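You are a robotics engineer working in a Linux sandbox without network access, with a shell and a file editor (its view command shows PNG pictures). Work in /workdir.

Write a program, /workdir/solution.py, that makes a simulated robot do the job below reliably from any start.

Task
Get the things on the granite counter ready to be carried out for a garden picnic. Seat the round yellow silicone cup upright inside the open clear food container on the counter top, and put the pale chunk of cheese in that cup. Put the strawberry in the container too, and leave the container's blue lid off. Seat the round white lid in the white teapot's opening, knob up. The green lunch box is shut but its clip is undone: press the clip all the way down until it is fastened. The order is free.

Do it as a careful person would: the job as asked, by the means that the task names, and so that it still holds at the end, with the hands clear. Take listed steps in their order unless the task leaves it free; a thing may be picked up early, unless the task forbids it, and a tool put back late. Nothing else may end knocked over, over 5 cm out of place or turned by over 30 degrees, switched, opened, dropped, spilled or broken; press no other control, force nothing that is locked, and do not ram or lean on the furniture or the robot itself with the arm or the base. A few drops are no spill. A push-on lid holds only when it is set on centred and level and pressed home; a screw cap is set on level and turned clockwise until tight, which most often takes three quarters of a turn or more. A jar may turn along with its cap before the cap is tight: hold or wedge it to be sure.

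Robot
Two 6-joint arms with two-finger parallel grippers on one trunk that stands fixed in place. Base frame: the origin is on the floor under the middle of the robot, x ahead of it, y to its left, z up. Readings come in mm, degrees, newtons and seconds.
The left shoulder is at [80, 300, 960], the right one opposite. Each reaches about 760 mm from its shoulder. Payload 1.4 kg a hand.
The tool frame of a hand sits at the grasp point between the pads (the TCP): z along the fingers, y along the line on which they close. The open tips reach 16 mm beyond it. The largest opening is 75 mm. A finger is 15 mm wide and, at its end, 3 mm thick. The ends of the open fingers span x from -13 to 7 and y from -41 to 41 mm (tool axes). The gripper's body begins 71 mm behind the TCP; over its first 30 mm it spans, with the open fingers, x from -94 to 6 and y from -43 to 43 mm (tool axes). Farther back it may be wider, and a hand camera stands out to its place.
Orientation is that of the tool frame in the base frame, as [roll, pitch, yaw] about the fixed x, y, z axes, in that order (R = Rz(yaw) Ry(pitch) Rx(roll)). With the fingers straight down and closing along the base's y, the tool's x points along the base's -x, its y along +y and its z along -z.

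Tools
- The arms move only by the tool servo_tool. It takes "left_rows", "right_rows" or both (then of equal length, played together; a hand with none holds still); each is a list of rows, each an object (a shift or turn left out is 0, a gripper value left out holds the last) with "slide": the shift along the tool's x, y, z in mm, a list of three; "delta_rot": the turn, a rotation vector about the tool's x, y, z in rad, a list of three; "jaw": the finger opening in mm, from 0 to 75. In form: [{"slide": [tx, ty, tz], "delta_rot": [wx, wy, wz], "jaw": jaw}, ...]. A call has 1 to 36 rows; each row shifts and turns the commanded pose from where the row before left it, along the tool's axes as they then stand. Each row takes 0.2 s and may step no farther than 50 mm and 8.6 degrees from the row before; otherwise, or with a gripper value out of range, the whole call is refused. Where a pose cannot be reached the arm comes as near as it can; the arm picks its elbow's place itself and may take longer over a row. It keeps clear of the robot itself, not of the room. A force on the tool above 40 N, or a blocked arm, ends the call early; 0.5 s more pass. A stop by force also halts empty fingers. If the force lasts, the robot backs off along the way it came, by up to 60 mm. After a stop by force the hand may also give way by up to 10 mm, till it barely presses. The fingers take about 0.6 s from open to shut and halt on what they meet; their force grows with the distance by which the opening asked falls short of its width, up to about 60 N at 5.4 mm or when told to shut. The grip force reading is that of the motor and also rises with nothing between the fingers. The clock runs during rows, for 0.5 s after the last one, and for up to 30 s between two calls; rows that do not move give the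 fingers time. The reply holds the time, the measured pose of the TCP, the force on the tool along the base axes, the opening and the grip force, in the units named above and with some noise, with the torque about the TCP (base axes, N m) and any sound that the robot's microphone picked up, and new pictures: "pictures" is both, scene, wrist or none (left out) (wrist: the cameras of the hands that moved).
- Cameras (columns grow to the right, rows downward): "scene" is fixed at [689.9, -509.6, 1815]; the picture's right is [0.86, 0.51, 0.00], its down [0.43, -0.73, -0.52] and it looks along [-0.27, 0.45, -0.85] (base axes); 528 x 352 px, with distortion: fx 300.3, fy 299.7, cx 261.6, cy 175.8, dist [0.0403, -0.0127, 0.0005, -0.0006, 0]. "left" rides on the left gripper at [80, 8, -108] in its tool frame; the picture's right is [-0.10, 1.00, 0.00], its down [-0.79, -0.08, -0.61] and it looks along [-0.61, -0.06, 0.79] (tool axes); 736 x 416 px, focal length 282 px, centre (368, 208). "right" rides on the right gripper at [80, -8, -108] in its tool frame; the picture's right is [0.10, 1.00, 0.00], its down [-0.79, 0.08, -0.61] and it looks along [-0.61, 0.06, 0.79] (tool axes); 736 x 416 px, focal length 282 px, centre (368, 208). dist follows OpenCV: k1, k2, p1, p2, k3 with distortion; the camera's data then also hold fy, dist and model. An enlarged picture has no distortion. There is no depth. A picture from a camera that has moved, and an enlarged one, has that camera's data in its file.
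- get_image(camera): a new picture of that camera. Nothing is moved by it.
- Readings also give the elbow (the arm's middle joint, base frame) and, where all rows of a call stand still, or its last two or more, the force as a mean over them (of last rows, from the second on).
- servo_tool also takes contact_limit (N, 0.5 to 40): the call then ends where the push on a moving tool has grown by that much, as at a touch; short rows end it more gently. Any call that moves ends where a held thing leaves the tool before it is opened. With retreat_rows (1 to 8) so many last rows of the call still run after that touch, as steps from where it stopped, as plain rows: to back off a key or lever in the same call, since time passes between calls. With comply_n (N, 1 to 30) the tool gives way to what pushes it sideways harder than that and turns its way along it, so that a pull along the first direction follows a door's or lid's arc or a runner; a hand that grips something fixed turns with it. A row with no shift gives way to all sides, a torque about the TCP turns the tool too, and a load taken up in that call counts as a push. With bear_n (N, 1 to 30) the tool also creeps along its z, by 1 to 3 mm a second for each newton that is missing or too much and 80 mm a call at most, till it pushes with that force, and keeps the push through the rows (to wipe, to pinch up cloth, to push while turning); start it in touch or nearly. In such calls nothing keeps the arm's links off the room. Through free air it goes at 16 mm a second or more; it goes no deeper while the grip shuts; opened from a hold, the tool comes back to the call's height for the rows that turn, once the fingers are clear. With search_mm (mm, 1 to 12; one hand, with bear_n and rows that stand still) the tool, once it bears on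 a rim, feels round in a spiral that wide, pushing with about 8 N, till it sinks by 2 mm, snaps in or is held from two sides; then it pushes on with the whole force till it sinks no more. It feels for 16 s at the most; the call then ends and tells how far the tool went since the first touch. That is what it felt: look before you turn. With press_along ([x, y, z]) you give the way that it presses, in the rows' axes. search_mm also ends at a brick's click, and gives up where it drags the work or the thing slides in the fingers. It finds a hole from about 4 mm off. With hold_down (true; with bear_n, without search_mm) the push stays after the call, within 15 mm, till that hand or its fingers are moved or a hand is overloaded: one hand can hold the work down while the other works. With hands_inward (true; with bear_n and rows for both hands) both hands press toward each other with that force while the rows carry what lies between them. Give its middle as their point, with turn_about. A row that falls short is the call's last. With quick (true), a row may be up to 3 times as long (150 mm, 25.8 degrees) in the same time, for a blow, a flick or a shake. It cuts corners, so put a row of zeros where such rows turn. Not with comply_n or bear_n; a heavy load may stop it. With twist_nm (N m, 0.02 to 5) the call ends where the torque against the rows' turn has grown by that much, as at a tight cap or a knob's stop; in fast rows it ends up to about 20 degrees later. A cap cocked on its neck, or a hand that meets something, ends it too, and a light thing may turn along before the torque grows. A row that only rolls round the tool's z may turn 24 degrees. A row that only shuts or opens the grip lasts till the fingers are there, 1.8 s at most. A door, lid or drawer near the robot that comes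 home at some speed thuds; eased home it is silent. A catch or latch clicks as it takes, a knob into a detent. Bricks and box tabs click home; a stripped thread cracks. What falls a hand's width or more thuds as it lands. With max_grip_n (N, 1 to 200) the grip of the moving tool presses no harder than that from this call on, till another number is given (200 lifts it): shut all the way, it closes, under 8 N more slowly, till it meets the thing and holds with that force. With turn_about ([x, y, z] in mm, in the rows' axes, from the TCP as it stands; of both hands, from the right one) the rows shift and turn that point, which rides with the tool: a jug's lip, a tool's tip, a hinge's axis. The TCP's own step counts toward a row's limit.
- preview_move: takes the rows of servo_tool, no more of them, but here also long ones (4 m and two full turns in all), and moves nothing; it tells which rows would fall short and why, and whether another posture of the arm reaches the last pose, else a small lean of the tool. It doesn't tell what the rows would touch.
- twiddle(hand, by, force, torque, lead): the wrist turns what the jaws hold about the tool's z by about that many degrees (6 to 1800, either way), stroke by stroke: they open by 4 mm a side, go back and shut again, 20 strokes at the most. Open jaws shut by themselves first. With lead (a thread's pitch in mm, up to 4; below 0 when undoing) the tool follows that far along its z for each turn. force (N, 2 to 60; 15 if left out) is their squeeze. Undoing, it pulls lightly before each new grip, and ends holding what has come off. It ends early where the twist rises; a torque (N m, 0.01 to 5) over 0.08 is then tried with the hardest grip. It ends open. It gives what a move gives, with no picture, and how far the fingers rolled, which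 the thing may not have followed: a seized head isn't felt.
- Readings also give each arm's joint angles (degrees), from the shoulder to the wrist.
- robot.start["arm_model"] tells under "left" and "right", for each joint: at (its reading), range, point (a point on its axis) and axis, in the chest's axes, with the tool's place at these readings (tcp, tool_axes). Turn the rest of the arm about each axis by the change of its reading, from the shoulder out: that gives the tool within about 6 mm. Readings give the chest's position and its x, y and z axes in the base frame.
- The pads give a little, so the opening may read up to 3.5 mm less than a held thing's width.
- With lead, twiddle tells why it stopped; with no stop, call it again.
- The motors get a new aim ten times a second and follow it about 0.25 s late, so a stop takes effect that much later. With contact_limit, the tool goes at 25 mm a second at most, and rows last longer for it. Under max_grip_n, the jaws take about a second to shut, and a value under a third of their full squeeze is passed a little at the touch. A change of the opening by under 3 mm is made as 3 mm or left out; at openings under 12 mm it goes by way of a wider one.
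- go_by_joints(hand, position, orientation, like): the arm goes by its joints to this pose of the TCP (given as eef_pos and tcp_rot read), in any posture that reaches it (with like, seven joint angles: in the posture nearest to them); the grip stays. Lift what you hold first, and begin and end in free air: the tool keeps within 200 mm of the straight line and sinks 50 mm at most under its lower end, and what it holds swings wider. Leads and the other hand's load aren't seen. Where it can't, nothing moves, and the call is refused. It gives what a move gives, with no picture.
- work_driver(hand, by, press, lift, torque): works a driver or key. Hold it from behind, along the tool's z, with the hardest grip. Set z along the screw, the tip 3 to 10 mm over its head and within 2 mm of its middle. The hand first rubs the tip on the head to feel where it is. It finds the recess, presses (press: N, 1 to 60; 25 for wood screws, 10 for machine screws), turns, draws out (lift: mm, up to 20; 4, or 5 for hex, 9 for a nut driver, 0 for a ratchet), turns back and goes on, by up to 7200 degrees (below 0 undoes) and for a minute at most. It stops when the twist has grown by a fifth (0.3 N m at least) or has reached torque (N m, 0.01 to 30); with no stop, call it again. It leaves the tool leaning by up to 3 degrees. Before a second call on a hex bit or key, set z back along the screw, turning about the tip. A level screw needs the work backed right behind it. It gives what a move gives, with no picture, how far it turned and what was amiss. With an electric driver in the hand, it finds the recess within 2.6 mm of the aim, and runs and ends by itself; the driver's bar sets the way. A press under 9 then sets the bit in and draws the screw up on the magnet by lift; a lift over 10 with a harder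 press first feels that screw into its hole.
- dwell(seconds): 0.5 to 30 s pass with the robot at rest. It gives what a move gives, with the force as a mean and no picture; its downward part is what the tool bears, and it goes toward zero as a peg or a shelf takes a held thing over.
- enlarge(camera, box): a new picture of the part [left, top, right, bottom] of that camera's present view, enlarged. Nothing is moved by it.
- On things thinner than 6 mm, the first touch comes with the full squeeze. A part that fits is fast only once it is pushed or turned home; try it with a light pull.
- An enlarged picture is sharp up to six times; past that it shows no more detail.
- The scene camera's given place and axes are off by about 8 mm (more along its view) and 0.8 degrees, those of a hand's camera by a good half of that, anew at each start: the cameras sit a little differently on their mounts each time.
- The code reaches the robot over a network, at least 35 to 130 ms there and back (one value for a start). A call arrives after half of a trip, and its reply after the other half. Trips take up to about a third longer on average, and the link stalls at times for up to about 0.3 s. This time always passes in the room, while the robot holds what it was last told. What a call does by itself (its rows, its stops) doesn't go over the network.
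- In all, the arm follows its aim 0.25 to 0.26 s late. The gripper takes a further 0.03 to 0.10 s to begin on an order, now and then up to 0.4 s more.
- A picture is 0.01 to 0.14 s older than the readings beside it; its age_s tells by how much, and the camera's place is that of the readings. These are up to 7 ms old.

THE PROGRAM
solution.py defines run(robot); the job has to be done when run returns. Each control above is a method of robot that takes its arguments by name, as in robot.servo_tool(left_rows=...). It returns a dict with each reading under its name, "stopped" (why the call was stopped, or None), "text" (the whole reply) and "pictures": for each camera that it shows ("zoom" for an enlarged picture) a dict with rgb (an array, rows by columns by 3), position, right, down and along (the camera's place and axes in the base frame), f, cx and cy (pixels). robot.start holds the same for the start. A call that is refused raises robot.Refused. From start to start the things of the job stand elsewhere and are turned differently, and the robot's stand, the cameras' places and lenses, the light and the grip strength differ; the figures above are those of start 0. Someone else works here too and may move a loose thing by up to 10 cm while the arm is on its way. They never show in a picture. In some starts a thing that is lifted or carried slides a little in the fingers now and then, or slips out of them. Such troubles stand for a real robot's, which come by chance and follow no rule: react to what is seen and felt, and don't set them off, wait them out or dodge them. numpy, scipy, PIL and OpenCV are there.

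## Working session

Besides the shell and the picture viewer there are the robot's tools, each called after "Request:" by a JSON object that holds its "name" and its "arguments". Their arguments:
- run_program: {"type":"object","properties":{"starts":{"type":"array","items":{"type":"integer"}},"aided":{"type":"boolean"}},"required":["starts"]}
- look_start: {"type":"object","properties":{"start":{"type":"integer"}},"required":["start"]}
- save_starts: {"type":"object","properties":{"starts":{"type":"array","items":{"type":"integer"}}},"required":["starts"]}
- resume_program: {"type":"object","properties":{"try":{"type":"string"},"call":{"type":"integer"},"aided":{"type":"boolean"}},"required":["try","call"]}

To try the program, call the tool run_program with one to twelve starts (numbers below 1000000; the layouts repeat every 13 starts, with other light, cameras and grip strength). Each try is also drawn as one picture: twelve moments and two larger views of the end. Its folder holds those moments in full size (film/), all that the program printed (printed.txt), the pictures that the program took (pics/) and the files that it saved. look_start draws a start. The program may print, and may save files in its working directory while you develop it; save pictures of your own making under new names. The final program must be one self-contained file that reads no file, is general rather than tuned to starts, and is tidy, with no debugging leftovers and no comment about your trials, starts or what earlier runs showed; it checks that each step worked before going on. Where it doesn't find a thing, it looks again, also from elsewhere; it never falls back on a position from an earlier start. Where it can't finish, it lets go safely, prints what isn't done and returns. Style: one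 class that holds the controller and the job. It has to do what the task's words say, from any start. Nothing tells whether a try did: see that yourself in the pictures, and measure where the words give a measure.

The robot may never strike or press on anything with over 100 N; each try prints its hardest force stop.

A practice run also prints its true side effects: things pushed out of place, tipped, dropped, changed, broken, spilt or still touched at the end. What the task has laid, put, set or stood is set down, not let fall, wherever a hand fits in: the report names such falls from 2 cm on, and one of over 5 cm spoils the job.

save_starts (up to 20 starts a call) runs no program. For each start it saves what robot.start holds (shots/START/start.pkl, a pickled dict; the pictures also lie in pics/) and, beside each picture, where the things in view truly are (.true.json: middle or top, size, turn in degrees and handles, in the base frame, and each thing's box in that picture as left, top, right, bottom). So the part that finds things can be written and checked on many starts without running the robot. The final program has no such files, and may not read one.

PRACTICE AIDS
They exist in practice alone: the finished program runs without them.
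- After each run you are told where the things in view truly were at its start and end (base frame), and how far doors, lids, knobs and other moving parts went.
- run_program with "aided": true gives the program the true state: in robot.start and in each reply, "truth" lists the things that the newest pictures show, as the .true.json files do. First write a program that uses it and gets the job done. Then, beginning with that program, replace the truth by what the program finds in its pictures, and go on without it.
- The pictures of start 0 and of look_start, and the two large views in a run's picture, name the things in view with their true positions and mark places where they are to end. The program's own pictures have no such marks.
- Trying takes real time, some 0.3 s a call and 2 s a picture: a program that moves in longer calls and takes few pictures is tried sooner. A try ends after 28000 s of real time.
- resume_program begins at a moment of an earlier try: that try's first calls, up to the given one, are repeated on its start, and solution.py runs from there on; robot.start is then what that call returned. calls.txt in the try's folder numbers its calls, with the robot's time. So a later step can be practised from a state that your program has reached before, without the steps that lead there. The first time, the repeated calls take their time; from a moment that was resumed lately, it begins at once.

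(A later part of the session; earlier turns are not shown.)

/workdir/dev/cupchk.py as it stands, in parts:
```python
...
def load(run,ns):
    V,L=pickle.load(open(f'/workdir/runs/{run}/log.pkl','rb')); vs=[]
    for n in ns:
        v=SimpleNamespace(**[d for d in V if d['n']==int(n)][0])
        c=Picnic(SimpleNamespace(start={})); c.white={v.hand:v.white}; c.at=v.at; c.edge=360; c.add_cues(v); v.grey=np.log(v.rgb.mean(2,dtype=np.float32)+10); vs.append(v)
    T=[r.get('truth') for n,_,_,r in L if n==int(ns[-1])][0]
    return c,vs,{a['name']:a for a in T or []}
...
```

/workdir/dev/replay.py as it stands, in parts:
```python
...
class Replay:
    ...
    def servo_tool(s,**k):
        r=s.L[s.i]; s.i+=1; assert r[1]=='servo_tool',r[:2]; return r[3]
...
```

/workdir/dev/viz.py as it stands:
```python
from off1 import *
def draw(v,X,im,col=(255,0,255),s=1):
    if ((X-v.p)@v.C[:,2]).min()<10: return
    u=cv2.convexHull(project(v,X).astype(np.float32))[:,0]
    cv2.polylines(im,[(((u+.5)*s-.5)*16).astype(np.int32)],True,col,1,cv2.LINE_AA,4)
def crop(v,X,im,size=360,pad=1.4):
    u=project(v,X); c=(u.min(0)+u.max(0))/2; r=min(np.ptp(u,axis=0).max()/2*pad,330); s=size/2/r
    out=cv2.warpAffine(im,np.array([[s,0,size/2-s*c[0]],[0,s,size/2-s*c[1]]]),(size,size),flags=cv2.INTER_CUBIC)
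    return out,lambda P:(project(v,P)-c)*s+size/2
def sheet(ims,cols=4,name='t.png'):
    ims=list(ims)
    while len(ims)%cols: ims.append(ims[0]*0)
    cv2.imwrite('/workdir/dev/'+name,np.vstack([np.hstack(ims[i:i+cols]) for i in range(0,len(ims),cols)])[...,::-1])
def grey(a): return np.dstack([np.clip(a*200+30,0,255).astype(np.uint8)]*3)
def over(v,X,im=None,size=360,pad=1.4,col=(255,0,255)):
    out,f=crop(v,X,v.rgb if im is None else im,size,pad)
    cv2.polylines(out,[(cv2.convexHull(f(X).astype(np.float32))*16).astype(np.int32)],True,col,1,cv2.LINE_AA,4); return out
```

```bash
cd /workdir && cat dev/v4.py dev/v5.py dev/showlog.py dev/tr.py; grep -n "berry" runs/061_start61/log.txt | head -40; cd dev; python3 - <<'E'
import pickle
V,L=pickle.load(open('/workdir/runs/061_start61/log.pkl','rb'))
for n,nm,kw,r in L[60:100]:
    T=[t for t in r.get('truth',[]) if t['name']=='strawberry']
    rows=kw.get('right_rows') or kw.get('left_rows') or []
    print(n,nm,len(rows),[x['jaw'] for x in rows if 'jaw' in x],{k:v for k,v in kw.items() if 'rows' not in k},r.get('right_finger_gap'),r.get('right_gripper_force'),r.get('right_eef_pos'),T)
E
```

```text
from viz import *
# whole views with the believed things drawn in: RUN:n ...
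ims=[]; C={}
for a in sys.argv[1:]:
    run,ns=a.split(':')
    if run not in C: C[run]=pickle.load(open(f'/workdir/runs/{run}/log.pkl','rb'))[0]
    for n in ns.split(','):
        v=SimpleNamespace(**min(C[run],key=lambda d:abs(d['n']-int(n)))); n=str(v.n); im=v.rgb.copy()
        for k,at in v.at.items():
            draw(v,placed(THINGS[k].hull,at),im)
            if k=='teapot':
                X=placed(THINGS[k].extras[:,:3],at)
                for u,d in zip(project(v,X),(X-v.p)@v.C[:,2]):
                    if d>10: cv2.circle(im,tuple(u.astype(int).tolist()),3,(0,255,0),-1)
        cv2.putText(im,run[:3]+run[9:]+':'+n,(4,22),0,.7,(255,0,0),2); ims.append(cv2.resize(im,None,fx=.7,fy=.7,interpolation=cv2.INTER_AREA))
sheet(ims,3)
from viz import *
# zoom on the held thing: RUN:n ...
ims=[]
for a in sys.argv[1:]:
    run,ns=a.split(':'); V=pickle.load(open(f'/workdir/runs/{run}/log.pkl','rb'))[0]
    for n in ns.split(','):
        v=SimpleNamespace(**min(V,key=lambda d:abs(d['n']-int(n)))); im=v.rgb.copy()
        im=cv2.resize(im[30:270,230:510],None,fx=1.4,fy=1.4,interpolation=cv2.INTER_CUBIC)
        cv2.putText(im,run[:3]+run[9:]+':'+str(v.n),(4,22),0,.7,(255,0,0),2); ims.append(im)
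sheet(ims,4)
import pickle,sys,numpy as np
sys.path.insert(0,'/workdir/dev')
np.set_printoptions(suppress=True,precision=1,linewidth=220)
V,L=pickle.load(open(f'/workdir/runs/{sys.argv[1]}/log.pkl','rb')); a,b=int(sys.argv[2]),int(sys.argv[3])
for n,name,kw,r in L:
    if not a<=n<=b: continue
    ex=[l[:110] for l in r['text'].split('\n') if not any(l.startswith(w) for w in ('t:','left','right','chest','stops so','taken'))]
    h='left' if 'left_rows' in kw else 'right' if 'right_rows' in kw else None
    if h: print(n,h[0],len(kw[h+'_rows']),np.array(r[h+'_eef_pos']),np.delete(r[h+'_joint angles'],2),'F',np.array(r[h+'_force']),r[h+'_finger_gap'],r[h+'_gripper_force'],*ex)
    else: print(n,name,kw.get('camera',''),*ex)
from lab import *
import sys
V,L=pickle.load(open(f'/workdir/runs/{sys.argv[1]}/log.pkl','rb')); a,b=int(sys.argv[2]),int(sys.argv[3]); names=[NAME[n] for n in sys.argv[4:]]
for n,name,kw,r in L:
    if a<=n<=b and r.get('truth'): print(n,name,[(t['name'][:6],t['centre'],t.get('yaw'),t.get('tilt')) for t in r['truth'] if t['name'] in names])
2:{'box': array([628.9, 260.2,  90.7]), 'cup': array([600.3,  95.6,   0. ]), 'berry': array([471.9,   6.3,   0. ]), 'cheese': array([ 553.6, -133.9,  112.2]), 'teapot': array([ 792.6, -276.6,  291. ]), 'lid': array([ 501.3, -268.6,    0. ]), 'container': array([576.9, -25.9,   2.8])}
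25:berry namespace(risk=np.float64(4.034189928265858), hand='right', pinch=np.int64(12), yaw=np.float64(20.0), goal=array([545.9, -18.8, 928.9,   7.3,   3.2,  15.7]))
27:   take berry [471.2   6.1 925.6] [ 0.  0. 20.] d [-0.7 -0.2  0. ] sup 0.81 fill 0.83 TRUE [470.   9. 928.] -108.0 23
29:   take berry [471.1   5.8 925.6] [ 0.  0. 20.] d [-0.1 -0.3  0. ] sup 0.87 fill 0.93 TRUE [470.   9. 928.] -108.0 23
31:   take berry [470.8   5.6 925.6] [ 0.  0. 20.] d [-0.3 -0.2  0. ] sup 0.89 fill 0.96 TRUE [470.   9. 928.] -108.0 23
32:   shut berry gap 25.1 0.0 TRUE [470.   9. 928.] -108.0 23
33:TROUBLE the fingers missed the berry
38:   check berry [471.    6.7 929.6] [0. 0. 0.] d [-0.9  0.4  4. ] sup 0.94 fill 0.88 TRUE [470.   9. 928.] -108.0 23
39:berry namespace(risk=np.float64(3.4045776986193323), hand='right', pinch=np.int64(16), yaw=np.float64(30.0), goal=array([551.7, -13.5, 932.3,   8.7,   9.8,  21.1]))
41:   take berry [470.7   7.4 925.6] [ 0.  0. 30.] d [-0.3  0.7  0. ] sup 0.63 fill 0.81 TRUE [470.   9. 928.] -108.0 23
43:   take berry [472.    4.8 925.6] [ 0.  0. 30.] d [ 1.3 -2.6  0. ] sup 0.53 fill 0.86 TRUE [470.   9. 928.] -108.0 23
45:   take berry [470.    7.  925.6] [ 0.  0. 30.] d [-2.   2.2  0. ] sup 0.52 fill 0.85 TRUE [470.   9. 928.] -108.0 23
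46:   shut berry gap 25.1 0.1 TRUE [470.   9. 928.] -108.0 23
47:TROUBLE the fingers missed the berry
51:   locate berry [471.6   7.3 925.6] [0. 0. 0.] d [0.6 0.6 0. ] sup 0.57 TRUE [470.   9. 928.] -108.0 23
52:berry namespace(risk=np.float64(3.744301788619195), hand='right', pinch=np.int64(14), yaw=np.float64(30.0), goal=array([551.2, -14.7, 921.8,   7.6,   8.8,  12.2]))
54:   take berry [470.8   7.6 925.6] [ 0.  0. 30.] d [-0.8  0.3  0. ] sup 0.63 fill 0.78 TRUE [470.   9. 928.] -108.0 23
56:   take berry [471.7   4.3 925.6] [ 0.  0. 30.] d [ 1.  -3.3  0. ] sup 0.51 fill 0.84 TRUE [470.   9. 928.] -108.0 23
58:   take berry [470.3   7.2 925.6] [ 0.  0. 30.] d [-1.4  2.9  0. ] sup 0.61 fill 0.86 TRUE [470.   9. 928.] -108.0 23
59:   shut berry gap 25.1 0.0 TRUE [470.   9. 928.] -108.0 23
60:TROUBLE the fingers missed the berry
64:   locate berry [471.2   7.8 925.6] [0. 0. 0.] d [-0.3  0.6  0. ] sup 0.59 TRUE [470.   9. 928.] -108.0 23
65:berry namespace(risk=np.float64(3.4948404726864988), hand='right', pinch=np.int64(11), yaw=np.float64(190.0), goal=array([ 548.8,  -17.9,  931.7,    9.2,   -2.8, -171.7]))
67:   take berry [471.3   7.8 925.6] [  0.   0. 190.] d [0. 0. 0.] sup 0.53 fill 0.67 TRUE [470.   9. 928.] -108.0 23
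69:   take berry [470.9   7.9 925.6] [  0.   0. 190.] d [-0.4  0.1  0. ] sup 0.61 fill 0.75 TRUE [470.   9. 928.] -108.0 23
71:   take berry [470.    7.9 925.6] [  0.   0. 190.] d [-0.8 -0.   0. ] sup 0.62 fill 0.78 TRUE [470.   9. 928.] -108.0 23
72:   shut berry gap 25.1 0.1 TRUE [470.  10. 928.] -107.0 23
74:TROUBLE the berry slipped out of the fingers
78:   locate berry [471.1   9.4 925.6] [   0.    0. -170.] d [0.5 1.4 0. ] sup 0.67 TRUE [470.  10. 928.] -106.0 23
79:berry namespace(risk=np.float64(4.6742604999146335), hand='right', pinch=np.int64(16), yaw=np.float64(30.0), goal=array([553. , -17. , 931.8,  -0.4,   6.1,  28.7]))
81:   take berry [470.6   9.3 925.6] [ 0.  0. 30.] d [-0.5 -0.1  0. ] sup 0.63 fill 0.80 TRUE [470.  10. 928.] -106.0 23
83:   take berry [471.8   6.6 925.6] [ 0.  0. 30.] d [ 1.2 -2.8  0. ] sup 0.62 fill 0.86 TRUE [470.  10. 928.] -106.0 23
85:   take berry [470.4   9.  925.6] [ 0.  0. 30.] d [-1.4  2.4  0. ] sup 0.59 fill 0.85 TRUE [470.  10. 928.] -106.0 23
86:   shut berry gap 25.1 0.1 TRUE [469.  11. 928.] -107.0 23
88:TROUBLE the berry slipped out of the fingers
92:   locate berry [470.8   9.7 925.6] [ 0.   0.  30.2] d [-0.3  0.6  0. ] sup 0.65 TRUE [469.  11. 928.] -107.0 23
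93:berry namespace(risk=np.float64(4.464987809553369), hand='right', pinch=np.int64(17), yaw=np.float64(210.0), goal=array([ 615.4,  -17.6,  926.4,   -6.5,   -7.3, -157.5]))
95:   take berry [470.4   9.3 925.6] [  0.   0. 210.] d [-0.4 -0.3  0. ] sup 0.65 fill 0.81 TRUE [469.  11. 928.] -107.0 23
97:   take berry [471.4   6.8 925.6] [  0.   0. 210.] d [ 0.9 -2.5  0. ] sup 0.49 fill 0.86 TRUE [469.  11. 928.] -107.0 23
99:   take berry [468.8   8.9 925.6] [  0.   0. 210.] d [-2.5  2.1  0. ] sup 0.56 fill 0.83 TRUE [469.  11. 928.] -107.0 23
61 get_image 0 [] {'camera': 'right'} None None None [{'name': 'strawberry', 'centre': [470.0, 9.0, 928.0], 'size': [29.0, 29.0, 33.0], 'yaw': -108.0, 'tilt': 23, 'foot_top_z': [906.0, 951.0]}]
62 servo_tool 21 [52.0] {} 51.8 0.1 [462.1, 16.9, 1013.2] [{'name': 'strawberry', 'centre': [470.0, 9.0, 928.0], 'size': [29.0, 29.0, 33.0], 'yaw': -108.0, 'tilt': 23, 'foot_top_z': [906.0, 951.0]}]
63 get_image 0 [] {'camera': 'right'} None None None [{'name': 'strawberry', 'centre': [470.0, 9.0, 928.0], 'size': [29.0, 29.0, 33.0], 'yaw': -108.0, 'tilt': 23, 'foot_top_z': [906.0, 951.0]}]
64 servo_tool 4 [] {} 51.8 0.0 [465.2, 14.6, 975.3] [{'name': 'strawberry', 'centre': [470.0, 9.0, 928.0], 'size': [29.0, 29.0, 33.0], 'yaw': -108.0, 'tilt': 23, 'foot_top_z': [906.0, 951.0]}]
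65 get_image 0 [] {'camera': 'right'} None None None [{'name': 'strawberry', 'centre': [470.0, 9.0, 928.0], 'size': [29.0, 29.0, 33.0], 'yaw': -108.0, 'tilt': 23, 'foot_top_z': [906.0, 951.0]}]
66 servo_tool 6 [] {} 51.8 0.1 [466.2, 13.6, 957.8] [{'name': 'strawberry', 'centre': [470.0, 9.0, 928.0], 'size': [29.0, 29.0, 33.0], 'yaw': -108.0, 'tilt': 23, 'foot_top_z': [906.0, 951.0]}]
67 servo_tool 2 [] {} 51.8 0.0 [466.2, 14.7, 948.2] [{'name': 'strawberry', 'centre': [470.0, 9.0, 928.0], 'size': [29.0, 29.0, 33.0], 'yaw': -108.0, 'tilt': 23, 'foot_top_z': [906.0, 951.0]}]
68 get_image 0 [] {'camera': 'right'} None None None [{'name': 'strawberry', 'centre': [470.0, 9.0, 928.0], 'size': [29.0, 29.0, 33.0], 'yaw': -108.0, 'tilt': 23, 'foot_top_z': [906.0, 951.0]}]
69 servo_tool 4 [36.0] {'max_grip_n': 200} 36.0 0.0 [466.1, 14.4, 946.0] [{'name': 'strawberry', 'centre': [470.0, 9.0, 928.0], 'size': [29.0, 29.0, 33.0], 'yaw': -108.0, 'tilt': 23, 'foot_top_z': [906.0, 951.0]}]
70 servo_tool 4 [26.7] {} 27.1 0.1 [466.2, 14.4, 946.1] [{'name': 'strawberry', 'centre': [470.0, 9.0, 928.0], 'size': [29.0, 29.0, 33.0], 'yaw': -108.0, 'tilt': 23, 'foot_top_z': [906.0, 951.0]}]
71 servo_tool 1 [] {} 27.1 0.0 [466.2, 14.4, 946.0] [{'name': 'strawberry', 'centre': [470.0, 9.0, 928.0], 'size': [29.0, 29.0, 33.0], 'yaw': -108.0, 'tilt': 23, 'foot_top_z': [906.0, 951.0]}]
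72 servo_tool 1 [] {} 27.1 0.0 [466.2, 14.4, 946.0] [{'name': 'strawberry', 'centre': [470.0, 9.0, 928.0], 'size': [29.0, 29.0, 33.0], 'yaw': -108.0, 'tilt': 23, 'foot_top_z': [906.0, 951.0]}]
73 servo_tool 1 [] {} 27.1 0.1 [466.2, 14.4, 946.0] [{'name': 'strawberry', 'centre': [470.0, 9.0, 928.0], 'size': [29.0, 29.0, 33.0], 'yaw': -108.0, 'tilt': 23, 'foot_top_z': [906.0, 951.0]}]
74 servo_tool 4 [36.0] {'max_grip_n': 200} 36.0 0.1 [466.1, 14.6, 946.0] [{'name': 'strawberry', 'centre': [470.0, 9.0, 928.0], 'size': [29.0, 29.0, 33.0], 'yaw': -108.0, 'tilt': 23, 'foot_top_z': [906.0, 951.0]}]
75 servo_tool 4 [25.8] {} 26.1 0.0 [466.2, 14.5, 946.0] [{'name': 'strawberry', 'centre': [470.0, 9.0, 928.0], 'size': [29.0, 29.0, 33.0], 'yaw': -108.0, 'tilt': 23, 'foot_top_z': [906.0, 951.0]}]
76 servo_tool 1 [] {} 26.1 0.0 [466.2, 14.5, 946.0] [{'name': 'strawberry', 'centre': [470.0, 9.0, 928.0], 'size': [29.0, 29.0, 33.0], 'yaw': -108.0, 'tilt': 23, 'foot_top_z': [906.0, 951.0]}]
77 servo_tool 1 [] {} 26.1 0.0 [466.2, 14.5, 945.9] [{'name': 'strawberry', 'centre': [470.0, 9.0, 928.0], 'size': [29.0, 29.0, 33.0], 'yaw': -108.0, 'tilt': 23, 'foot_top_z': [906.0, 951.0]}]
78 servo_tool 1 [] {} 26.1 0.1 [466.2, 14.5, 945.9] [{'name': 'strawberry', 'centre': [470.0, 9.0, 928.0], 'size': [29.0, 29.0, 33.0], 'yaw': -108.0, 'tilt': 23, 'foot_top_z': [906.0, 951.0]}]
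79 servo_tool 4 [36.0] {'max_grip_n': 200} 36.0 0.1 [466.2, 14.6, 945.9] [{'name': 'strawberry', 'centre': [470.0, 9.0, 928.0], 'size': [29.0, 29.0, 33.0], 'yaw': -108.0, 'tilt': 23, 'foot_top_z': [906.0, 951.0]}]
80 servo_tool 4 [24.9] {} 25.1 0.0 [466.3, 14.4, 945.9] [{'name': 'strawberry', 'centre': [470.0, 9.0, 928.0], 'size': [29.0, 29.0, 33.0], 'yaw': -108.0, 'tilt': 23, 'foot_top_z': [906.0, 951.0]}]
81 servo_tool 1 [] {} 25.1 0.1 [466.3, 14.4, 945.9] [{'name': 'strawberry', 'centre': [470.0, 9.0, 928.0], 'size': [29.0, 29.0, 33.0], 'yaw': -108.0, 'tilt': 23, 'foot_top_z': [906.0, 951.0]}]
82 servo_tool 1 [] {} 25.1 0.1 [466.4, 14.4, 945.9] [{'name': 'strawberry', 'centre': [470.0, 9.0, 928.0], 'size': [29.0, 29.0, 33.0], 'yaw': -108.0, 'tilt': 23, 'foot_top_z': [906.0, 951.0]}]
83 servo_tool 1 [] {} 25.1 0.2 [466.4, 14.4, 945.8] [{'name': 'strawberry', 'centre': [470.0, 9.0, 928.0], 'size': [29.0, 29.0, 33.0], 'yaw': -108.0, 'tilt': 23, 'foot_top_z': [906.0, 951.0]}]
84 servo_tool 1 [] {} 25.1 0.0 [466.4, 14.4, 945.8] [{'name': 'strawberry', 'centre': [470.0, 9.0, 928.0], 'size': [29.0, 29.0, 33.0], 'yaw': -108.0, 'tilt': 23, 'foot_top_z': [906.0, 951.0]}]
85 servo_tool 1 [] {} 25.1 0.2 [466.4, 14.4, 945.8] [{'name': 'strawberry', 'centre': [470.0, 9.0, 928.0], 'size': [29.0, 29.0, 33.0], 'yaw': -108.0, 'tilt': 23, 'foot_top_z': [906.0, 951.0]}]
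86 servo_tool 1 [] {} 25.1 0.1 [466.4, 14.4, 945.8] [{'name': 'strawberry', 'centre': [470.0, 9.0, 928.0], 'size': [29.0, 29.0, 33.0], 'yaw': -108.0, 'tilt': 23, 'foot_top_z': [906.0, 951.0]}]
87 servo_tool 4 [52.0] {} 52.1 0.0 [466.3, 14.6, 945.8] [{'name': 'strawberry', 'centre': [470.0, 9.0, 928.0], 'size': [29.0, 29.0, 33.0], 'yaw': -108.0, 'tilt': 23, 'foot_top_z': [906.0, 951.0]}]
88 servo_tool 8 [] {} 52.1 0.1 [466.5, 12.5, 1000.1] [{'name': 'strawberry', 'centre': [470.0, 9.0, 928.0], 'size': [29.0, 29.0, 33.0], 'yaw': -108.0, 'tilt': 23, 'foot_top_z': [906.0, 951.0]}]
89 servo_tool 2 [] {} 52.1 0.1 [465.0, 11.4, 1019.5] [{'name': 'strawberry', 'centre': [470.0, 9.0, 928.0], 'size': [29.0, 29.0, 33.0], 'yaw': -108.0, 'tilt': 23, 'foot_top_z': [906.0, 951.0]}]
90 servo_tool 16 [] {} 52.1 0.1 [524.5, -71.5, 1068.6] [{'name': 'strawberry', 'centre': [470.0, 9.0, 928.0], 'size': [29.0, 29.0, 33.0], 'yaw': -108.0, 'tilt': 23, 'foot_top_z': [906.0, 951.0]}]
91 get_image 0 [] {'camera': 'right'} None None None [{'name': 'strawberry', 'centre': [470.0, 9.0, 928.0], 'size': [29.0, 29.0, 33.0], 'yaw': -108.0, 'tilt': 23, 'foot_top_z': [906.0, 951.0]}]
92 servo_tool 4 [] {} 52.1 0.2 [538.7, -72.0, 1041.5] [{'name': 'strawberry', 'centre': [470.0, 9.0, 928.0], 'size': [29.0, 29.0, 33.0], 'yaw': -108.0, 'tilt': 23, 'foot_top_z': [906.0, 951.0]}]
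93 get_image 0 [] {'camera': 'right'} None None None [{'name': 'strawberry', 'centre': [470.0, 9.0, 928.0], 'size': [29.0, 29.0, 33.0], 'yaw': -108.0, 'tilt': 23, 'foot_top_z': [906.0, 951.0]}]
94 servo_tool 22 [52.0] {} 52.1 0.1 [445.5, 1.5, 1010.4] [{'name': 'strawberry', 'centre': [470.0, 9.0, 928.0], 'size': [29.0, 29.0, 33.0], 'yaw': -108.0, 'tilt': 23, 'foot_top_z': [906.0, 951.0]}]
95 get_image 0 [] {'camera': 'right'} None None None [{'name': 'strawberry', 'centre': [470.0, 9.0, 928.0], 'size': [29.0, 29.0, 33.0], 'yaw': -108.0, 'tilt': 23, 'foot_top_z': [906.0, 951.0]}]
96 servo_tool 4 [] {} 52.1 0.0 [464.3, 15.3, 988.6] [{'name': 'strawberry', 'centre': [470.0, 9.0, 928.0], 'size': [29.0, 29.0, 33.0], 'yaw': -108.0, 'tilt': 23, 'foot_top_z': [906.0, 951.0]}]
97 servo_tool 1 [] {} 52.1 0.0 [463.5, 14.1, 972.4] [{'name': 'strawberry', 'centre': [470.0, 9.0, 928.0], 'size': [29.0, 29.0, 33.0], 'yaw': -108.0, 'tilt': 23, 'foot_top_z': [906.0, 951.0]}]
98 servo_tool 1 [] {} 52.1 0.0 [465.2, 16.3, 977.5] [{'name': 'strawberry', 'centre': [470.0, 9.0, 928.0], 'size': [29.0, 29.0, 33.0], 'yaw': -108.0, 'tilt': 23, 'foot_top_z': [906.0, 951.0]}]
99 get_image 0 [] {'camera': 'right'} None None None [{'name': 'strawberry', 'centre': [470.0, 9.0, 928.0], 'size': [29.0, 29.0, 33.0], 'yaw': -108.0, 'tilt': 23, 'foot_top_z': [906.0, 951.0]}]
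100 servo_tool 1 [] {} 52.1 0.1 [464.8, 14.7, 975.1] [{'name': 'strawberry', 'centre': [470.0, 9.0, 928.0], 'size': [29.0, 29.0, 33.0], 'yaw': -108.0, 'tilt': 23, 'foot_top_z': [906.0, 951.0]}]
```

```bash
cd /workdir/dev; python3 v5.py 061_start61:63,65,68,91,93,95,99 061_start61:103 2>&1 | tail -3; ls ../runs/061_start61 ../runs/061_start61/film | head -40
```

```text
../runs/061_start61:
berry.pkl
calls.txt
cheese.pkl
cup.pkl
film
film.png
lid.pkl
log.pkl
log.txt
pics
printed.txt
solution.py
surveyed.pkl

../runs/061_start61/film:
00_0s.png
01_28s.png
02_57s.png
03_91s.png
04_124s.png
05_156s.png
06_194s.png
07_244s.png
08_305s.png
09_377s.png
10_471s.png
11_578s.png
```

View /workdir/dev/t.png

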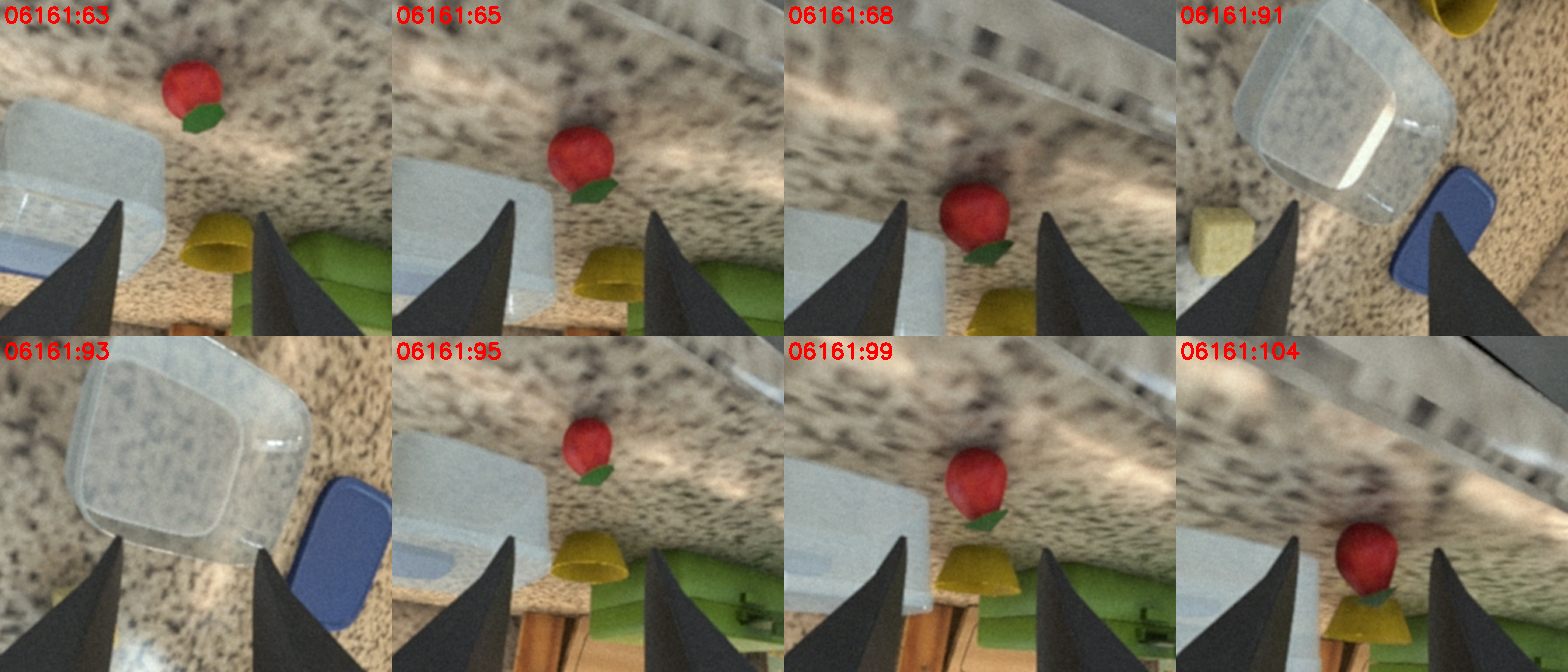

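```bash
cd /workdir/dev; cat > berrystat.py <<'E'
import pickle,glob,sys,numpy as np
for f in sorted(sum([glob.glob(f'/workdir/runs/{r}/log.pkl') for r in sys.argv[1:]],[])):
    V,L=pickle.load(open(f,'rb')); s=''; k=0
    for i,(n,nm,kw,r) in enumerate(L):
        for h in('left','right'):
            rows=kw.get(h+'_rows')
            if rows and 'jaw' in rows[0] and 20<rows[0]['jaw']<30 and len(rows)==4 and k<4:
                T=[t for t in r.get('truth',[]) if t['name']=='strawberry']
                fs=[x[3][h+'_gripper_force'] for x in L[i:i+4]]
                s+=f" | {n}{h[0]} ask{rows[0]['jaw']:.1f} g{r[h+'_finger_gap']} F{fs}"; k+=1
                if k==1 and T: s=f"tilt{T[0]['tilt']} z{T[0]['centre'][2]}"+s
    print(f.split('/')[3],s)
E
python3 berrystat.py '061_*' '058*' '059*' '060*'; python3 - <<'E'
import pickle
V,L=pickle.load(open('/workdir/runs/061_start61/log.pkl','rb'))
for n in(69,70,71): print(L[n-1][3]['text'])
E
cat ../runs/061_start61/printed.txt | tail -20
```

```text
060_start44 
061_start53 tilt23 z928.0 | 83r ask26.7 g25.8 F[5.5, 5.9, 5.1, 5.9] | 99r ask29.8 g30.0 F[0.0, 0.0, 0.0, 0.0] | 187r ask25.0 g25.1 F[0.0, 0.1, 0.1, 0.1] | 206r ask25.0 g25.1 F[0.0, 0.0, 0.2, 0.1]
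061_start54 tilt22 z929.0 | 82l ask26.7 g25.5 F[5.9, 5.8, 5.4, 5.8] | 99l ask29.5 g29.5 F[0.0, 0.1, 0.0, 0.2] | 115r ask26.7 g25.5 F[6.5, 6.6, 6.1, 6.5] | 134r ask29.5 g29.5 F[0.1, 0.0, 0.1, 0.0]
061_start55 tilt22 z928.0 | 78l ask26.7 g25.5 F[5.5, 5.0, 5.6, 5.0] | 93l ask29.5 g29.5 F[0.1, 0.1, 0.0, 0.1]
061_start56 tilt22 z928.0 | 75r ask26.7 g25.5 F[5.6, 5.4, 5.9, 5.6] | 94r ask29.5 g29.3 F[0.0, 0.1, 0.1, 0.2]
061_start57 tilt23 z928.0 | 76l ask26.7 g25.5 F[5.9, 5.7, 6.2, 5.7] | 93l ask29.5 g29.4 F[0.1, 0.1, 0.1, 0.0]
061_start58 tilt22 z928.0 | 82l ask26.7 g26.5 F[5.0, 4.8, 5.0, 5.1]
061_start59 tilt23 z928.0 | 77r ask26.7 g27.0 F[0.0, 0.1, 0.1, 0.0] | 82r ask25.8 g26.0 F[0.5, 0.5, 0.6, 0.3] | 87r ask24.9 g24.1 F[6.4, 6.1, 6.7, 6.3] | 112r ask28.1 g28.1 F[0.0, 0.0, 0.1, 0.2]
061_start60 tilt23 z928.0 | 82r ask26.7 g26.9 F[1.0, 0.6, 0.5, 0.9] | 87r ask25.8 g24.8 F[6.0, 6.5, 6.0, 6.4] | 115r ask28.8 g28.8 F[0.0, 0.1, 0.0, 0.0]
061_start61 tilt23 z928.0 | 70r ask26.7 g27.1 F[0.1, 0.0, 0.0, 0.1] | 75r ask25.8 g26.1 F[0.0, 0.0, 0.0, 0.1] | 80r ask24.9 g25.1 F[0.0, 0.1, 0.1, 0.2] | 106r ask26.7 g27.1 F[0.0, 0.1, 0.1, 0.1]
061_start62 tilt23 z929.0 | 74l ask26.7 g27.0 F[0.2, 0.1, 0.1, 0.5] | 79l ask25.8 g24.8 F[5.9, 6.3, 6.0, 5.7] | 98l ask28.8 g28.9 F[0.0, 0.1, 0.0, 0.0]
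061_start65 tilt23 z928.0 | 73l ask26.7 g26.4 F[8.4, 8.6, 8.1, 7.7]
061_start77 tilt23 z928.0 | 92l ask26.7 g25.7 F[7.0, 6.8, 7.1, 6.4] | 111l ask29.7 g29.6 F[0.1, 0.1, 0.0, 0.1] | 125r ask26.7 g27.0 F[1.8, 1.4, 1.4, 1.4]
t: 154.4
left_eef_pos: [346.3, 402.5, 1104.2]
left_tcp_rot: [179.6, 19.0, -160.5]
left_force: [1.0, -0.5, 0.6]
left_mean force: [0.67, 0.04, 0.17]
left_moment: [0.01, -0.01, 0.0]
left_finger_gap: 11.9
left_gripper_force: 0.0
left_joint angles: [-19.5, 5.9, 0.0, 68.6, 86.5, 90.4, 0.0]
left_elbow: [105.2, 316.1, 1222.9]
right_eef_pos: [466.1, 14.4, 946.0]
right_tcp_rot: [-179.2, 33.9, -156.0]
right_force: [-2.0, -1.6, -1.1]
right_mean force: [-3.05, -2.73, -0.58]
right_moment: [-0.03, -0.03, -0.01]
right_finger_gap: 36.0
right_gripper_force: 0.0
right_joint angles: [39.7, 34.0, 0.0, 71.6, 41.7, 99.5, 13.1]
right_elbow: [188.9, -192.9, 1178.9]
right joints allow a turn about the tool's z of: [100.0, -130.0]
chest position: [-0.1, 0.1, 960.1]
chest axes: [[1.0, 0.0, 0.0], [0.0, 1.0, 0.0], [0.0, 0.0, 1.0]]
t: 155.9
left_eef_pos: [346.3, 402.5, 1104.2]
left_tcp_rot: [179.6, 19.0, -160.5]
left_force: [0.4, -0.4, -0.5]
left_mean force: [0.84, -0.02, 0.66]
left_moment: [0.01, 0.01, 0.03]
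left_finger_gap: 11.9
left_gripper_force: 0.0
left_joint angles: [-19.5, 5.9, 0.0, 68.6, 86.5, 90.4, 0.0]
left_elbow: [105.2, 316.1, 1222.9]
right_eef_pos: [466.2, 14.4, 946.1]
right_tcp_rot: [-179.2, 33.9, -156.0]
right_force: [-2.0, -2.0, -0.3]
right_mean force: [-2.09, -1.75, -0.39]
right_moment: [-0.01, -0.05, -0.02]
right_finger_gap: 27.1
right_gripper_force: 0.1
right_joint angles: [39.7, 34.0, 0.0, 71.6, 41.7, 99.5, 13.1]
right_elbow: [188.9, -192.9, 1178.9]
right joints allow a turn about the tool's z of: [100.0, -130.0]
chest position: [-0.1, 0.1, 960.1]
chest axes: [[1.0, 0.0, 0.0], [0.0, 1.0, 0.0], [0.0, 0.0, 1.0]]
t: 156.8
left_eef_pos: [346.3, 402.5, 1104.2]
left_tcp_rot: [179.6, 19.0, -160.5]
left_force: [1.0, -0.7, 0.2]
left_mean force: [0.76, -0.01, 0.24]
left_moment: [-0.01, -0.03, 0.04]
left_finger_gap: 11.9
left_gripper_force: 0.0
left_joint angles: [-19.5, 5.9, 0.0, 68.6, 86.5, 90.4, 0.0]
left_elbow: [105.2, 316.1, 1222.9]
right_eef_pos: [466.2, 14.4, 946.0]
right_tcp_rot: [-179.2, 33.9, -156.0]
right_force: [-3.0, -1.9, -1.0]
right_mean force: [-2.5, -1.92, -0.48]
right_moment: [0.0, -0.03, 0.0]
right_finger_gap: 27.1
right_gripper_force: 0.0
right_joint angles: [39.7, 34.0, 0.0, 71.6, 41.7, 99.5, 13.1]
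right_elbow: [188.9, -192.9, 1178.9]
right joints allow a turn about the tool's z of: [100.0, -130.0]
chest position: [-0.1, 0.1, 960.1]
chest axes: [[1.0, 0.0, 0.0], [0.0, 1.0, 0.0], [0.0, 0.0, 1.0]]
TROUBLE the fingers missed the berry
TROUBLE the fingers missed the berry
TROUBLE the fingers missed the berry
TROUBLE the berry slipped out of the fingers
TROUBLE the berry slipped out of the fingers
TROUBLE the berry slipped out of the fingers
Not done: the berry is not in the container (the berry slipped out of the fingers).
END calls 371 cpu 70
```

```bash
cd /workdir; cat > solution.py <<'E'
def run(robot):
    h='right'
    def jaw(g,n=4,**o):
        r=robot.servo_tool(**{h+'_rows':[{'jaw':float(g)}]+[{}]*(n-1)},**o); return r[h+'_finger_gap'],r[h+'_gripper_force']
    def fine(cap,a=30.0,st=.5):
        out=[]
        for k in range(12):
            jaw(36,max_grip_n=cap); g,f=jaw(a-st*k,6); out.append((round(a-st*k,1),g,f))
            if f>1.2: break
        print('fine',cap,out)
    fine(200); fine(200); fine(3); fine(3)
    for cap,ask in ((3,27),(3,27),(3,26.5),(3,26.5),(3,26),(3,26),(3,25),(3,25),(3,24),(5,26),(5,26),(5,25)):
        jaw(36,max_grip_n=cap); print(cap,ask,jaw(ask,6),jaw(36)[0])
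    fine(200); jaw(50)
E
```

```text
(no output)
```

Request:
{"name": "resume_program", "arguments": {"try": "061_start61", "call": 68, "aided": true}}

```text
start 61: the program ran to its end; ended at 379 s after 123 calls; force stops 0; side effects: strawberry broken; picture: runs/062_start61/film.png
truly, at the start (base frame, mm): muffin cup middle [601.0, 95.0, 930.0], turned 75.0 degrees; food container middle [575.0, -25.0, 943.0], turned -179.0 degrees; parmesan chunk middle [550.0, -133.0, 927.0], turned 112.0 degrees; strawberry middle [470.0, 9.0, 928.0], turned -108.0 degrees; teapot lid middle [497.0, -267.0, 934.0], turned 44.0 degrees; teapot middle [787.0, -275.0, 973.0], turned -67.0 degrees; lunch box clip middle [539.0, 260.0, 976.0], turned to 90.0 degrees (shut 0.0, open 90.0); dishwasher start button middle [426.0, -275.0, 835.0], slid to -0.0 (shut 0.0, open 3.0); lunch box middle [626.0, 260.0, 936.0], turned -90.0 degrees; lunch box lid middle [627.0, 262.0, 982.0], turned to -0.0 degrees (shut 0.0, open 105.0); narrow cabinet drawer middle [631.0, 437.0, 775.0], slid to 0.0 (shut 0.0, open 400.0)
truly, at the end (base frame, mm): muffin cup middle [601.0, 95.0, 930.0], turned 75.0 degrees; food container middle [575.0, -25.0, 943.0], turned -179.0 degrees; parmesan chunk middle [550.0, -133.0, 927.0], turned 112.0 degrees; strawberry middle [470.0, 8.0, 928.0], turned -108.0 degrees; teapot lid middle [791.0, -278.0, 1043.0], turned 66.0 degrees; teapot middle [787.0, -274.0, 973.0], turned -68.0 degrees; lunch box clip middle [539.0, 260.0, 976.0], turned to 90.0 degrees (shut 0.0, open 90.0); lunch box middle [626.0, 260.0, 936.0], turned -90.0 degrees; lunch box lid middle [627.0, 262.0, 982.0], turned to -0.0 degrees (shut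 0.0, open 105.0); lid middle [770.0, -50.0, 919.0], turned -90.0 degrees; narrow cabinet drawer middle [631.0, 437.0, 775.0], slid to 0.0 (shut 0.0, open 400.0)
truly, parts that move: lunch box clip turns from 0 (shut) to 90 (open) degrees: 90 at the start, 90 to 90 on the way, 90 at the end; dishwasher start button slides from 0 (shut) to 3 (open) mm: -0 at the start, -0 to -0 on the way, -0 at the end; lunch box lid turns from 0 (shut) to 105 (open) degrees: -0 at the start, -0 to -0 on the way, -0 at the end; narrow cabinet drawer slides from 0 (shut) to 400 (open) mm: 0 at the start, 0 to 0 on the way, 0 at the end; garbage disposal switch turns from -24 (shut) to 24 (open) degrees: -24 at the start, -24 to -24 on the way, -24 at the end
fine 200 [(30.0, 30.0, 0.1), (29.5, 30.0, 0.0), (29.0, 29.0, 0.0), (28.5, 29.0, 0.1), (28.0, 28.1, 0.1), (27.5, 28.1, 0.0), (27.0, 27.1, 0.5), (26.5, 26.4, 1.8)]
fine 200 [(30.0, 30.4, 0.1), (29.5, 29.4, 0.0), (29.0, 29.4, 0.2), (28.5, 28.4, 0.1), (28.0, 28.4, 0.1), (27.5, 27.4, 0.0), (27.0, 27.4, 0.6), (26.5, 26.7, 1.0), (26.0, 26.1, 1.6)]
fine 3 [(30.0, 29.0, 0.1), (29.5, 29.0, 0.1), (29.0, 30.0, 0.0), (28.5, 29.0, 0.1), (28.0, 26.4, 1.7)]
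fine 3 [(30.0, 30.4, 0.0), (29.5, 29.4, 0.0), (29.0, 29.4, 0.1), (28.5, 29.4, 0.0), (28.0, 26.4, 1.1), (27.5, 26.7, 0.7), (27.0, 27.1, 0.8), (26.5, 26.1, 0.9), (26.0, 26.4, 1.5)]
3 27 (26.7, 0.6) 35.6
3 27 (26.1, 2.2) 36.0
3 26.5 (26.4, 1.8) 36.3
3 26.5 (26.7, 1.4) 35.6
3 26 (24.8, 5.9) 36.0
3 26 (25.1, 6.1) 36.0
3 25 (24.1, 4.9) 36.0
3 25 (26.1, 0.0) 36.0
3 24 (23.1, 0.1) 36.0
5 26 (26.1, 0.1) 36.0
5 26 (27.1, 0.0) 36.0
5 25 (26.1, 0.0) 36.0
fine 200 [(30.0, 30.0, 0.0), (29.5, 30.0, 0.0), (29.0, 29.0, 0.1), (28.5, 29.0, 0.1), (28.0, 28.1, 0.1), (27.5, 28.1, 0.0), (27.0, 27.1, 0.1), (26.5, 27.1, 0.1), (26.0, 26.1, 0.1), (25.5, 26.1, 0.1), (25.0, 25.1, 0.1), (24.5, 25.1, 0.0)]
```

```bash
cd /workdir; cat > solution.py <<'E'
def run(robot):
    h='right'; last=[robot.start['t']]
    def jaw(g,n=4,**o):
        r=robot.servo_tool(**{h+'_rows':[{'jaw':float(g)}]+[{}]*(n-1)},**o); dt=r['t']-last[0]; last[0]=r['t']; return r[h+'_finger_gap'],r[h+'_gripper_force'],round(dt,1)
    robot.servo_tool(right_rows=[{}])
    for ask in (27.2,26.7):
        out=[]
        for k in range(25):
            jaw(36,max_grip_n=200); out.append('%.1f/%.1f/%.1f'%jaw(ask))
        print(ask,*out)
    jaw(50)
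E
python3 - <<'E'
import pickle,glob,sys
sys.path.insert(0,'/workdir/dev')
for f in sorted(glob.glob('/workdir/runs/061_*/log.pkl')):
    V,L=pickle.load(open(f,'rb')); s=''
    for i,(n,nm,kw,r) in enumerate(L):
        for h in('left','right'):
            rows=kw.get(h+'_rows')
            if rows and rows[0].get('jaw') in(26.7,25.8,24.9) and len(s)<100: s+=f" | {L[i-1][3].get(h+'_finger_gap')}->{r[h+'_finger_gap']} dt{r['t']-L[i-1][3]['t']:.1f}"
    print(f.split('/')[3],s)
E
```

```text
061_start53  | 35.7->25.8 dt1.4
061_start54  | 36.0->25.5 dt1.8 | 35.8->25.5 dt1.8
061_start55  | 36.0->25.5 dt1.7
061_start56  | 35.7->25.5 dt1.4
061_start57  | 36.0->25.5 dt1.8
061_start58  | 35.9->26.5 dt1.0
061_start59  | 35.9->27.0 dt1.6 | 35.9->26.0 dt6.2 | 36.1->24.1 dt1.5
061_start60  | 35.7->26.9 dt6.2 | 35.9->24.8 dt1.0
061_start61  | 36.0->27.1 dt1.5 | 36.0->26.1 dt1.6 | 36.0->25.1 dt1.6 | 36.0->27.1 dt1.6 | 36.0->26.1 dt1.6 | 36.0->25.1 dt1.6
061_start62  | 36.0->27.0 dt1.4 | 36.1->24.8 dt1.8
061_start65  | 36.0->26.4 dt1.2
061_start77  | 35.8->25.7 dt1.5 | 35.8->27.0 dt1.5
```

Request:
{"name": "resume_program", "arguments": {"try": "061_start61", "call": 68, "aided": true}}

```text
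start 61: the program ran to its end; ended at 342 s after 102 calls; force stops 0; side effects: strawberry broken; picture: runs/063_start61/film.png
truly, at the start (base frame, mm): muffin cup middle [601.0, 95.0, 930.0], turned 75.0 degrees; food container middle [575.0, -25.0, 943.0], turned -179.0 degrees; parmesan chunk middle [550.0, -133.0, 927.0], turned 112.0 degrees; strawberry middle [470.0, 9.0, 928.0], turned -108.0 degrees; teapot lid middle [497.0, -267.0, 934.0], turned 44.0 degrees; teapot middle [787.0, -275.0, 973.0], turned -67.0 degrees; lunch box clip middle [539.0, 260.0, 976.0], turned to 90.0 degrees (shut 0.0, open 90.0); dishwasher start button middle [426.0, -275.0, 835.0], slid to -0.0 (shut 0.0, open 3.0); lunch box middle [626.0, 260.0, 936.0], turned -90.0 degrees; lunch box lid middle [627.0, 262.0, 982.0], turned to -0.0 degrees (shut 0.0, open 105.0); narrow cabinet drawer middle [631.0, 437.0, 775.0], slid to 0.0 (shut 0.0, open 400.0)
truly, at the end (base frame, mm): muffin cup middle [601.0, 95.0, 930.0], turned 75.0 degrees; food container middle [575.0, -25.0, 943.0], turned -179.0 degrees; parmesan chunk middle [550.0, -133.0, 927.0], turned 112.0 degrees; strawberry middle [470.0, 8.0, 928.0], turned -107.0 degrees; teapot lid middle [791.0, -278.0, 1043.0], turned 66.0 degrees; teapot middle [787.0, -274.0, 973.0], turned -68.0 degrees; lunch box clip middle [539.0, 260.0, 976.0], turned to 90.0 degrees (shut 0.0, open 90.0); lunch box middle [626.0, 260.0, 936.0], turned -90.0 degrees; lunch box lid middle [627.0, 262.0, 982.0], turned to -0.0 degrees (shut 0.0, open 105.0); lid middle [770.0, -50.0, 919.0], turned -90.0 degrees; narrow cabinet drawer middle [631.0, 437.0, 775.0], slid to 0.0 (shut 0.0, open 400.0);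 dishwasher door middle [455.0, -72.0, 489.0], turned to 0.0 degrees (shut 0.0, open 88.0)
truly, parts that move: lunch box clip turns from 0 (shut) to 90 (open) degrees: 90 at the start, 90 to 90 on the way, 90 at the end; dishwasher start button slides from 0 (shut) to 3 (open) mm: -0 at the start, -0 to -0 on the way, -0 at the end; lunch box lid turns from 0 (shut) to 105 (open) degrees: -0 at the start, -0 to -0 on the way, -0 at the end; narrow cabinet drawer slides from 0 (shut) to 400 (open) mm: 0 at the start, 0 to 0 on the way, 0 at the end; dishwasher door turns from 0 (shut) to 88 (open) degrees: 0 at the start, 0 to 0 on the way, 0 at the end
27.2 27.1/0.7/1.5 27.1/0.4/1.7 27.1/0.2/1.7 27.1/0.5/1.5 27.4/0.6/1.7 27.4/0.1/1.7 27.4/0.4/6.3 27.4/0.1/6.3 27.4/0.3/6.3 27.4/0.1/3.7 27.4/0.0/6.3 27.4/0.0/1.5 27.4/0.1/1.7 27.4/0.1/1.5 27.4/0.0/1.7 27.4/0.1/1.7 27.4/0.0/1.7 27.4/0.1/1.5 27.4/0.0/1.6 27.4/0.1/1.7 27.4/0.0/1.7 27.4/0.1/1.5 27.4/0.1/1.5 27.4/0.1/1.4 27.4/0.0/1.4
26.7 26.7/0.9/1.6 26.7/1.2/1.6 27.1/0.8/6.3 27.1/0.0/1.6 27.1/0.1/1.6 27.1/0.1/1.7 27.1/0.0/1.5 27.1/0.0/1.4 27.1/0.0/1.5 27.1/0.1/1.5 27.1/0.1/1.7 27.1/0.1/1.6 27.1/0.1/1.6 27.1/0.1/1.6 27.1/0.1/1.6 27.1/0.2/1.6 27.1/0.0/1.7 27.1/0.2/1.7 27.1/0.0/1.4 27.1/0.1/1.7 27.1/0.1/1.5 27.1/0.1/1.7 27.1/0.0/1.6 27.1/0.1/1.6 27.1/0.0/1.7
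```

```bash
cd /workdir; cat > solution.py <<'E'
def run(robot):
    h='right'; last=[robot.start['t']]
    def jaw(g,n=4,**o):
        r=robot.servo_tool(**{h+'_rows':[{'jaw':float(g)}]+[{}]*(n-1)},**o); dt=r['t']-last[0]; last[0]=r['t']; return r[h+'_finger_gap'],r[h+'_gripper_force'],round(dt,1)
    jaw(45,max_grip_n=200)
    for d in (1.2,1.5,1.7,2,2.3,2.6):
        out=[]
        for k in range(3):
            jaw(45); g=jaw(38)[0]; out.append('%.1f'%(g-jaw(g-d)[0]))
        print('free',d,*out)
    for t,n in ((29,2),(28,2),(27,8),(26,30)):
        out=[]
        for k in range(n):
            jaw(36); g=jaw(t+3)[0]; out.append('%.1f>'%g+'%.1f/%.1f/%.1f'%jaw(g-2))
        print(t,*out)
    jaw(50)
E
```

```text
(no output)
```

Request:
{"name": "resume_program", "arguments": {"try": "061_start61", "call": 68, "aided": true}}

```text
start 61: the program ran to its end; ended at 437 s after 182 calls; force stops 0; side effects: none; picture: runs/064_start61/film.png
truly, at the start (base frame, mm): muffin cup middle [601.0, 95.0, 930.0], turned 75.0 degrees; food container middle [575.0, -25.0, 943.0], turned -179.0 degrees; parmesan chunk middle [550.0, -133.0, 927.0], turned 112.0 degrees; strawberry middle [470.0, 9.0, 928.0], turned -108.0 degrees; teapot lid middle [497.0, -267.0, 934.0], turned 44.0 degrees; teapot middle [787.0, -275.0, 973.0], turned -67.0 degrees; lunch box clip middle [539.0, 260.0, 976.0], turned to 90.0 degrees (shut 0.0, open 90.0); dishwasher start button middle [426.0, -275.0, 835.0], slid to -0.0 (shut 0.0, open 3.0); lunch box middle [626.0, 260.0, 936.0], turned -90.0 degrees; lunch box lid middle [627.0, 262.0, 982.0], turned to -0.0 degrees (shut 0.0, open 105.0); narrow cabinet drawer middle [631.0, 437.0, 775.0],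 slid to 0.0 (shut 0.0, open 400.0)
truly, at the end (base frame, mm): muffin cup middle [601.0, 95.0, 930.0], turned 75.0 degrees; food container middle [575.0, -25.0, 943.0], turned -179.0 degrees; parmesan chunk middle [550.0, -133.0, 927.0], turned 112.0 degrees; strawberry middle [470.0, 8.0, 928.0], turned -107.0 degrees; teapot lid middle [791.0, -278.0, 1043.0], turned 66.0 degrees; teapot middle [787.0, -274.0, 973.0], turned -68.0 degrees; lunch box clip middle [539.0, 260.0, 976.0], turned to 90.0 degrees (shut 0.0, open 90.0); lunch box middle [626.0, 260.0, 936.0], turned -90.0 degrees; lid middle [770.0, -50.0, 919.0], turned -90.0 degrees; lunch box lid middle [627.0, 262.0, 982.0], turned to -0.0 degrees (shut 0.0, open 105.0); narrow cabinet drawer middle [631.0, 437.0, 775.0], slid to 0.0 (shut 0.0, open 400.0); dishwasher door middle [455.0, -72.0, 489.0], turned to 0.0 degrees (shut 0.0, open 88.0)
truly, parts that move: lunch box clip turns from 0 (shut) to 90 (open) degrees: 90 at the start, 90 to 90 on the way, 90 at the end; dishwasher start button slides from 0 (shut) to 3 (open) mm: -0 at the start, -0 to -0 on the way, -0 at the end; lunch box lid turns from 0 (shut) to 105 (open) degrees: -0 at the start, -0 to -0 on the way, -0 at the end; narrow cabinet drawer slides from 0 (shut) to 400 (open) mm: 0 at the start, 0 to 0 on the way, 0 at the end; dishwasher door turns from 0 (shut) to 88 (open) degrees: 0 at the start, 0 to 0 on the way, 0 at the end
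free 1.2 0.0 0.0 0.0
free 1.5 0.0 0.0 0.0
free 1.7 0.0 0.0 0.0
free 2 3.0 3.0 3.0
free 2.3 3.0 3.0 3.0
free 2.6 3.0 3.0 3.0
29 32.0>29.0/0.0/1.4 32.0>29.0/0.0/1.4
28 31.0>28.1/0.0/1.5 31.0>28.1/0.1/1.5
27 30.0>27.1/0.7/1.5 30.0>27.1/0.3/1.5 30.0>27.1/0.6/1.4 30.4>30.4/0.1/1.5 30.4>30.4/0.0/1.5 30.4>30.4/0.1/1.4 30.4>30.4/0.1/1.4 30.4>30.4/0.1/1.5
26 29.0>26.4/1.2/1.4 29.4>26.7/1.2/1.4 28.7>26.1/1.9/1.5 29.0>26.4/1.8/1.5 29.4>26.7/0.9/1.4 28.7>26.1/2.6/1.5 29.0>26.4/1.0/1.4 29.4>26.4/1.6/1.5 28.4>26.1/2.6/1.5 29.0>26.4/1.8/1.4 29.4>26.4/1.5/1.5 29.4>26.7/0.8/1.4 28.7>26.1/2.0/1.7 29.0>26.4/1.2/1.4 29.4>26.7/1.0/1.5 28.7>26.1/2.7/1.5 29.0>26.4/1.7/1.4 29.4>26.4/1.1/1.5 28.4>26.1/2.3/1.4 29.0>26.4/1.3/1.5 29.4>26.4/1.5/1.4 29.4>26.7/1.7/1.4 28.7>26.1/1.8/1.4 29.0>26.4/1.4/1.4 29.4>26.7/1.1/1.5 28.7>26.1/2.2/1.5 29.0>26.4/1.4/1.4 29.4>26.4/0.7/1.5 28.4>26.1/2.6/1.5 29.0>26.4/1.9/1.4
```

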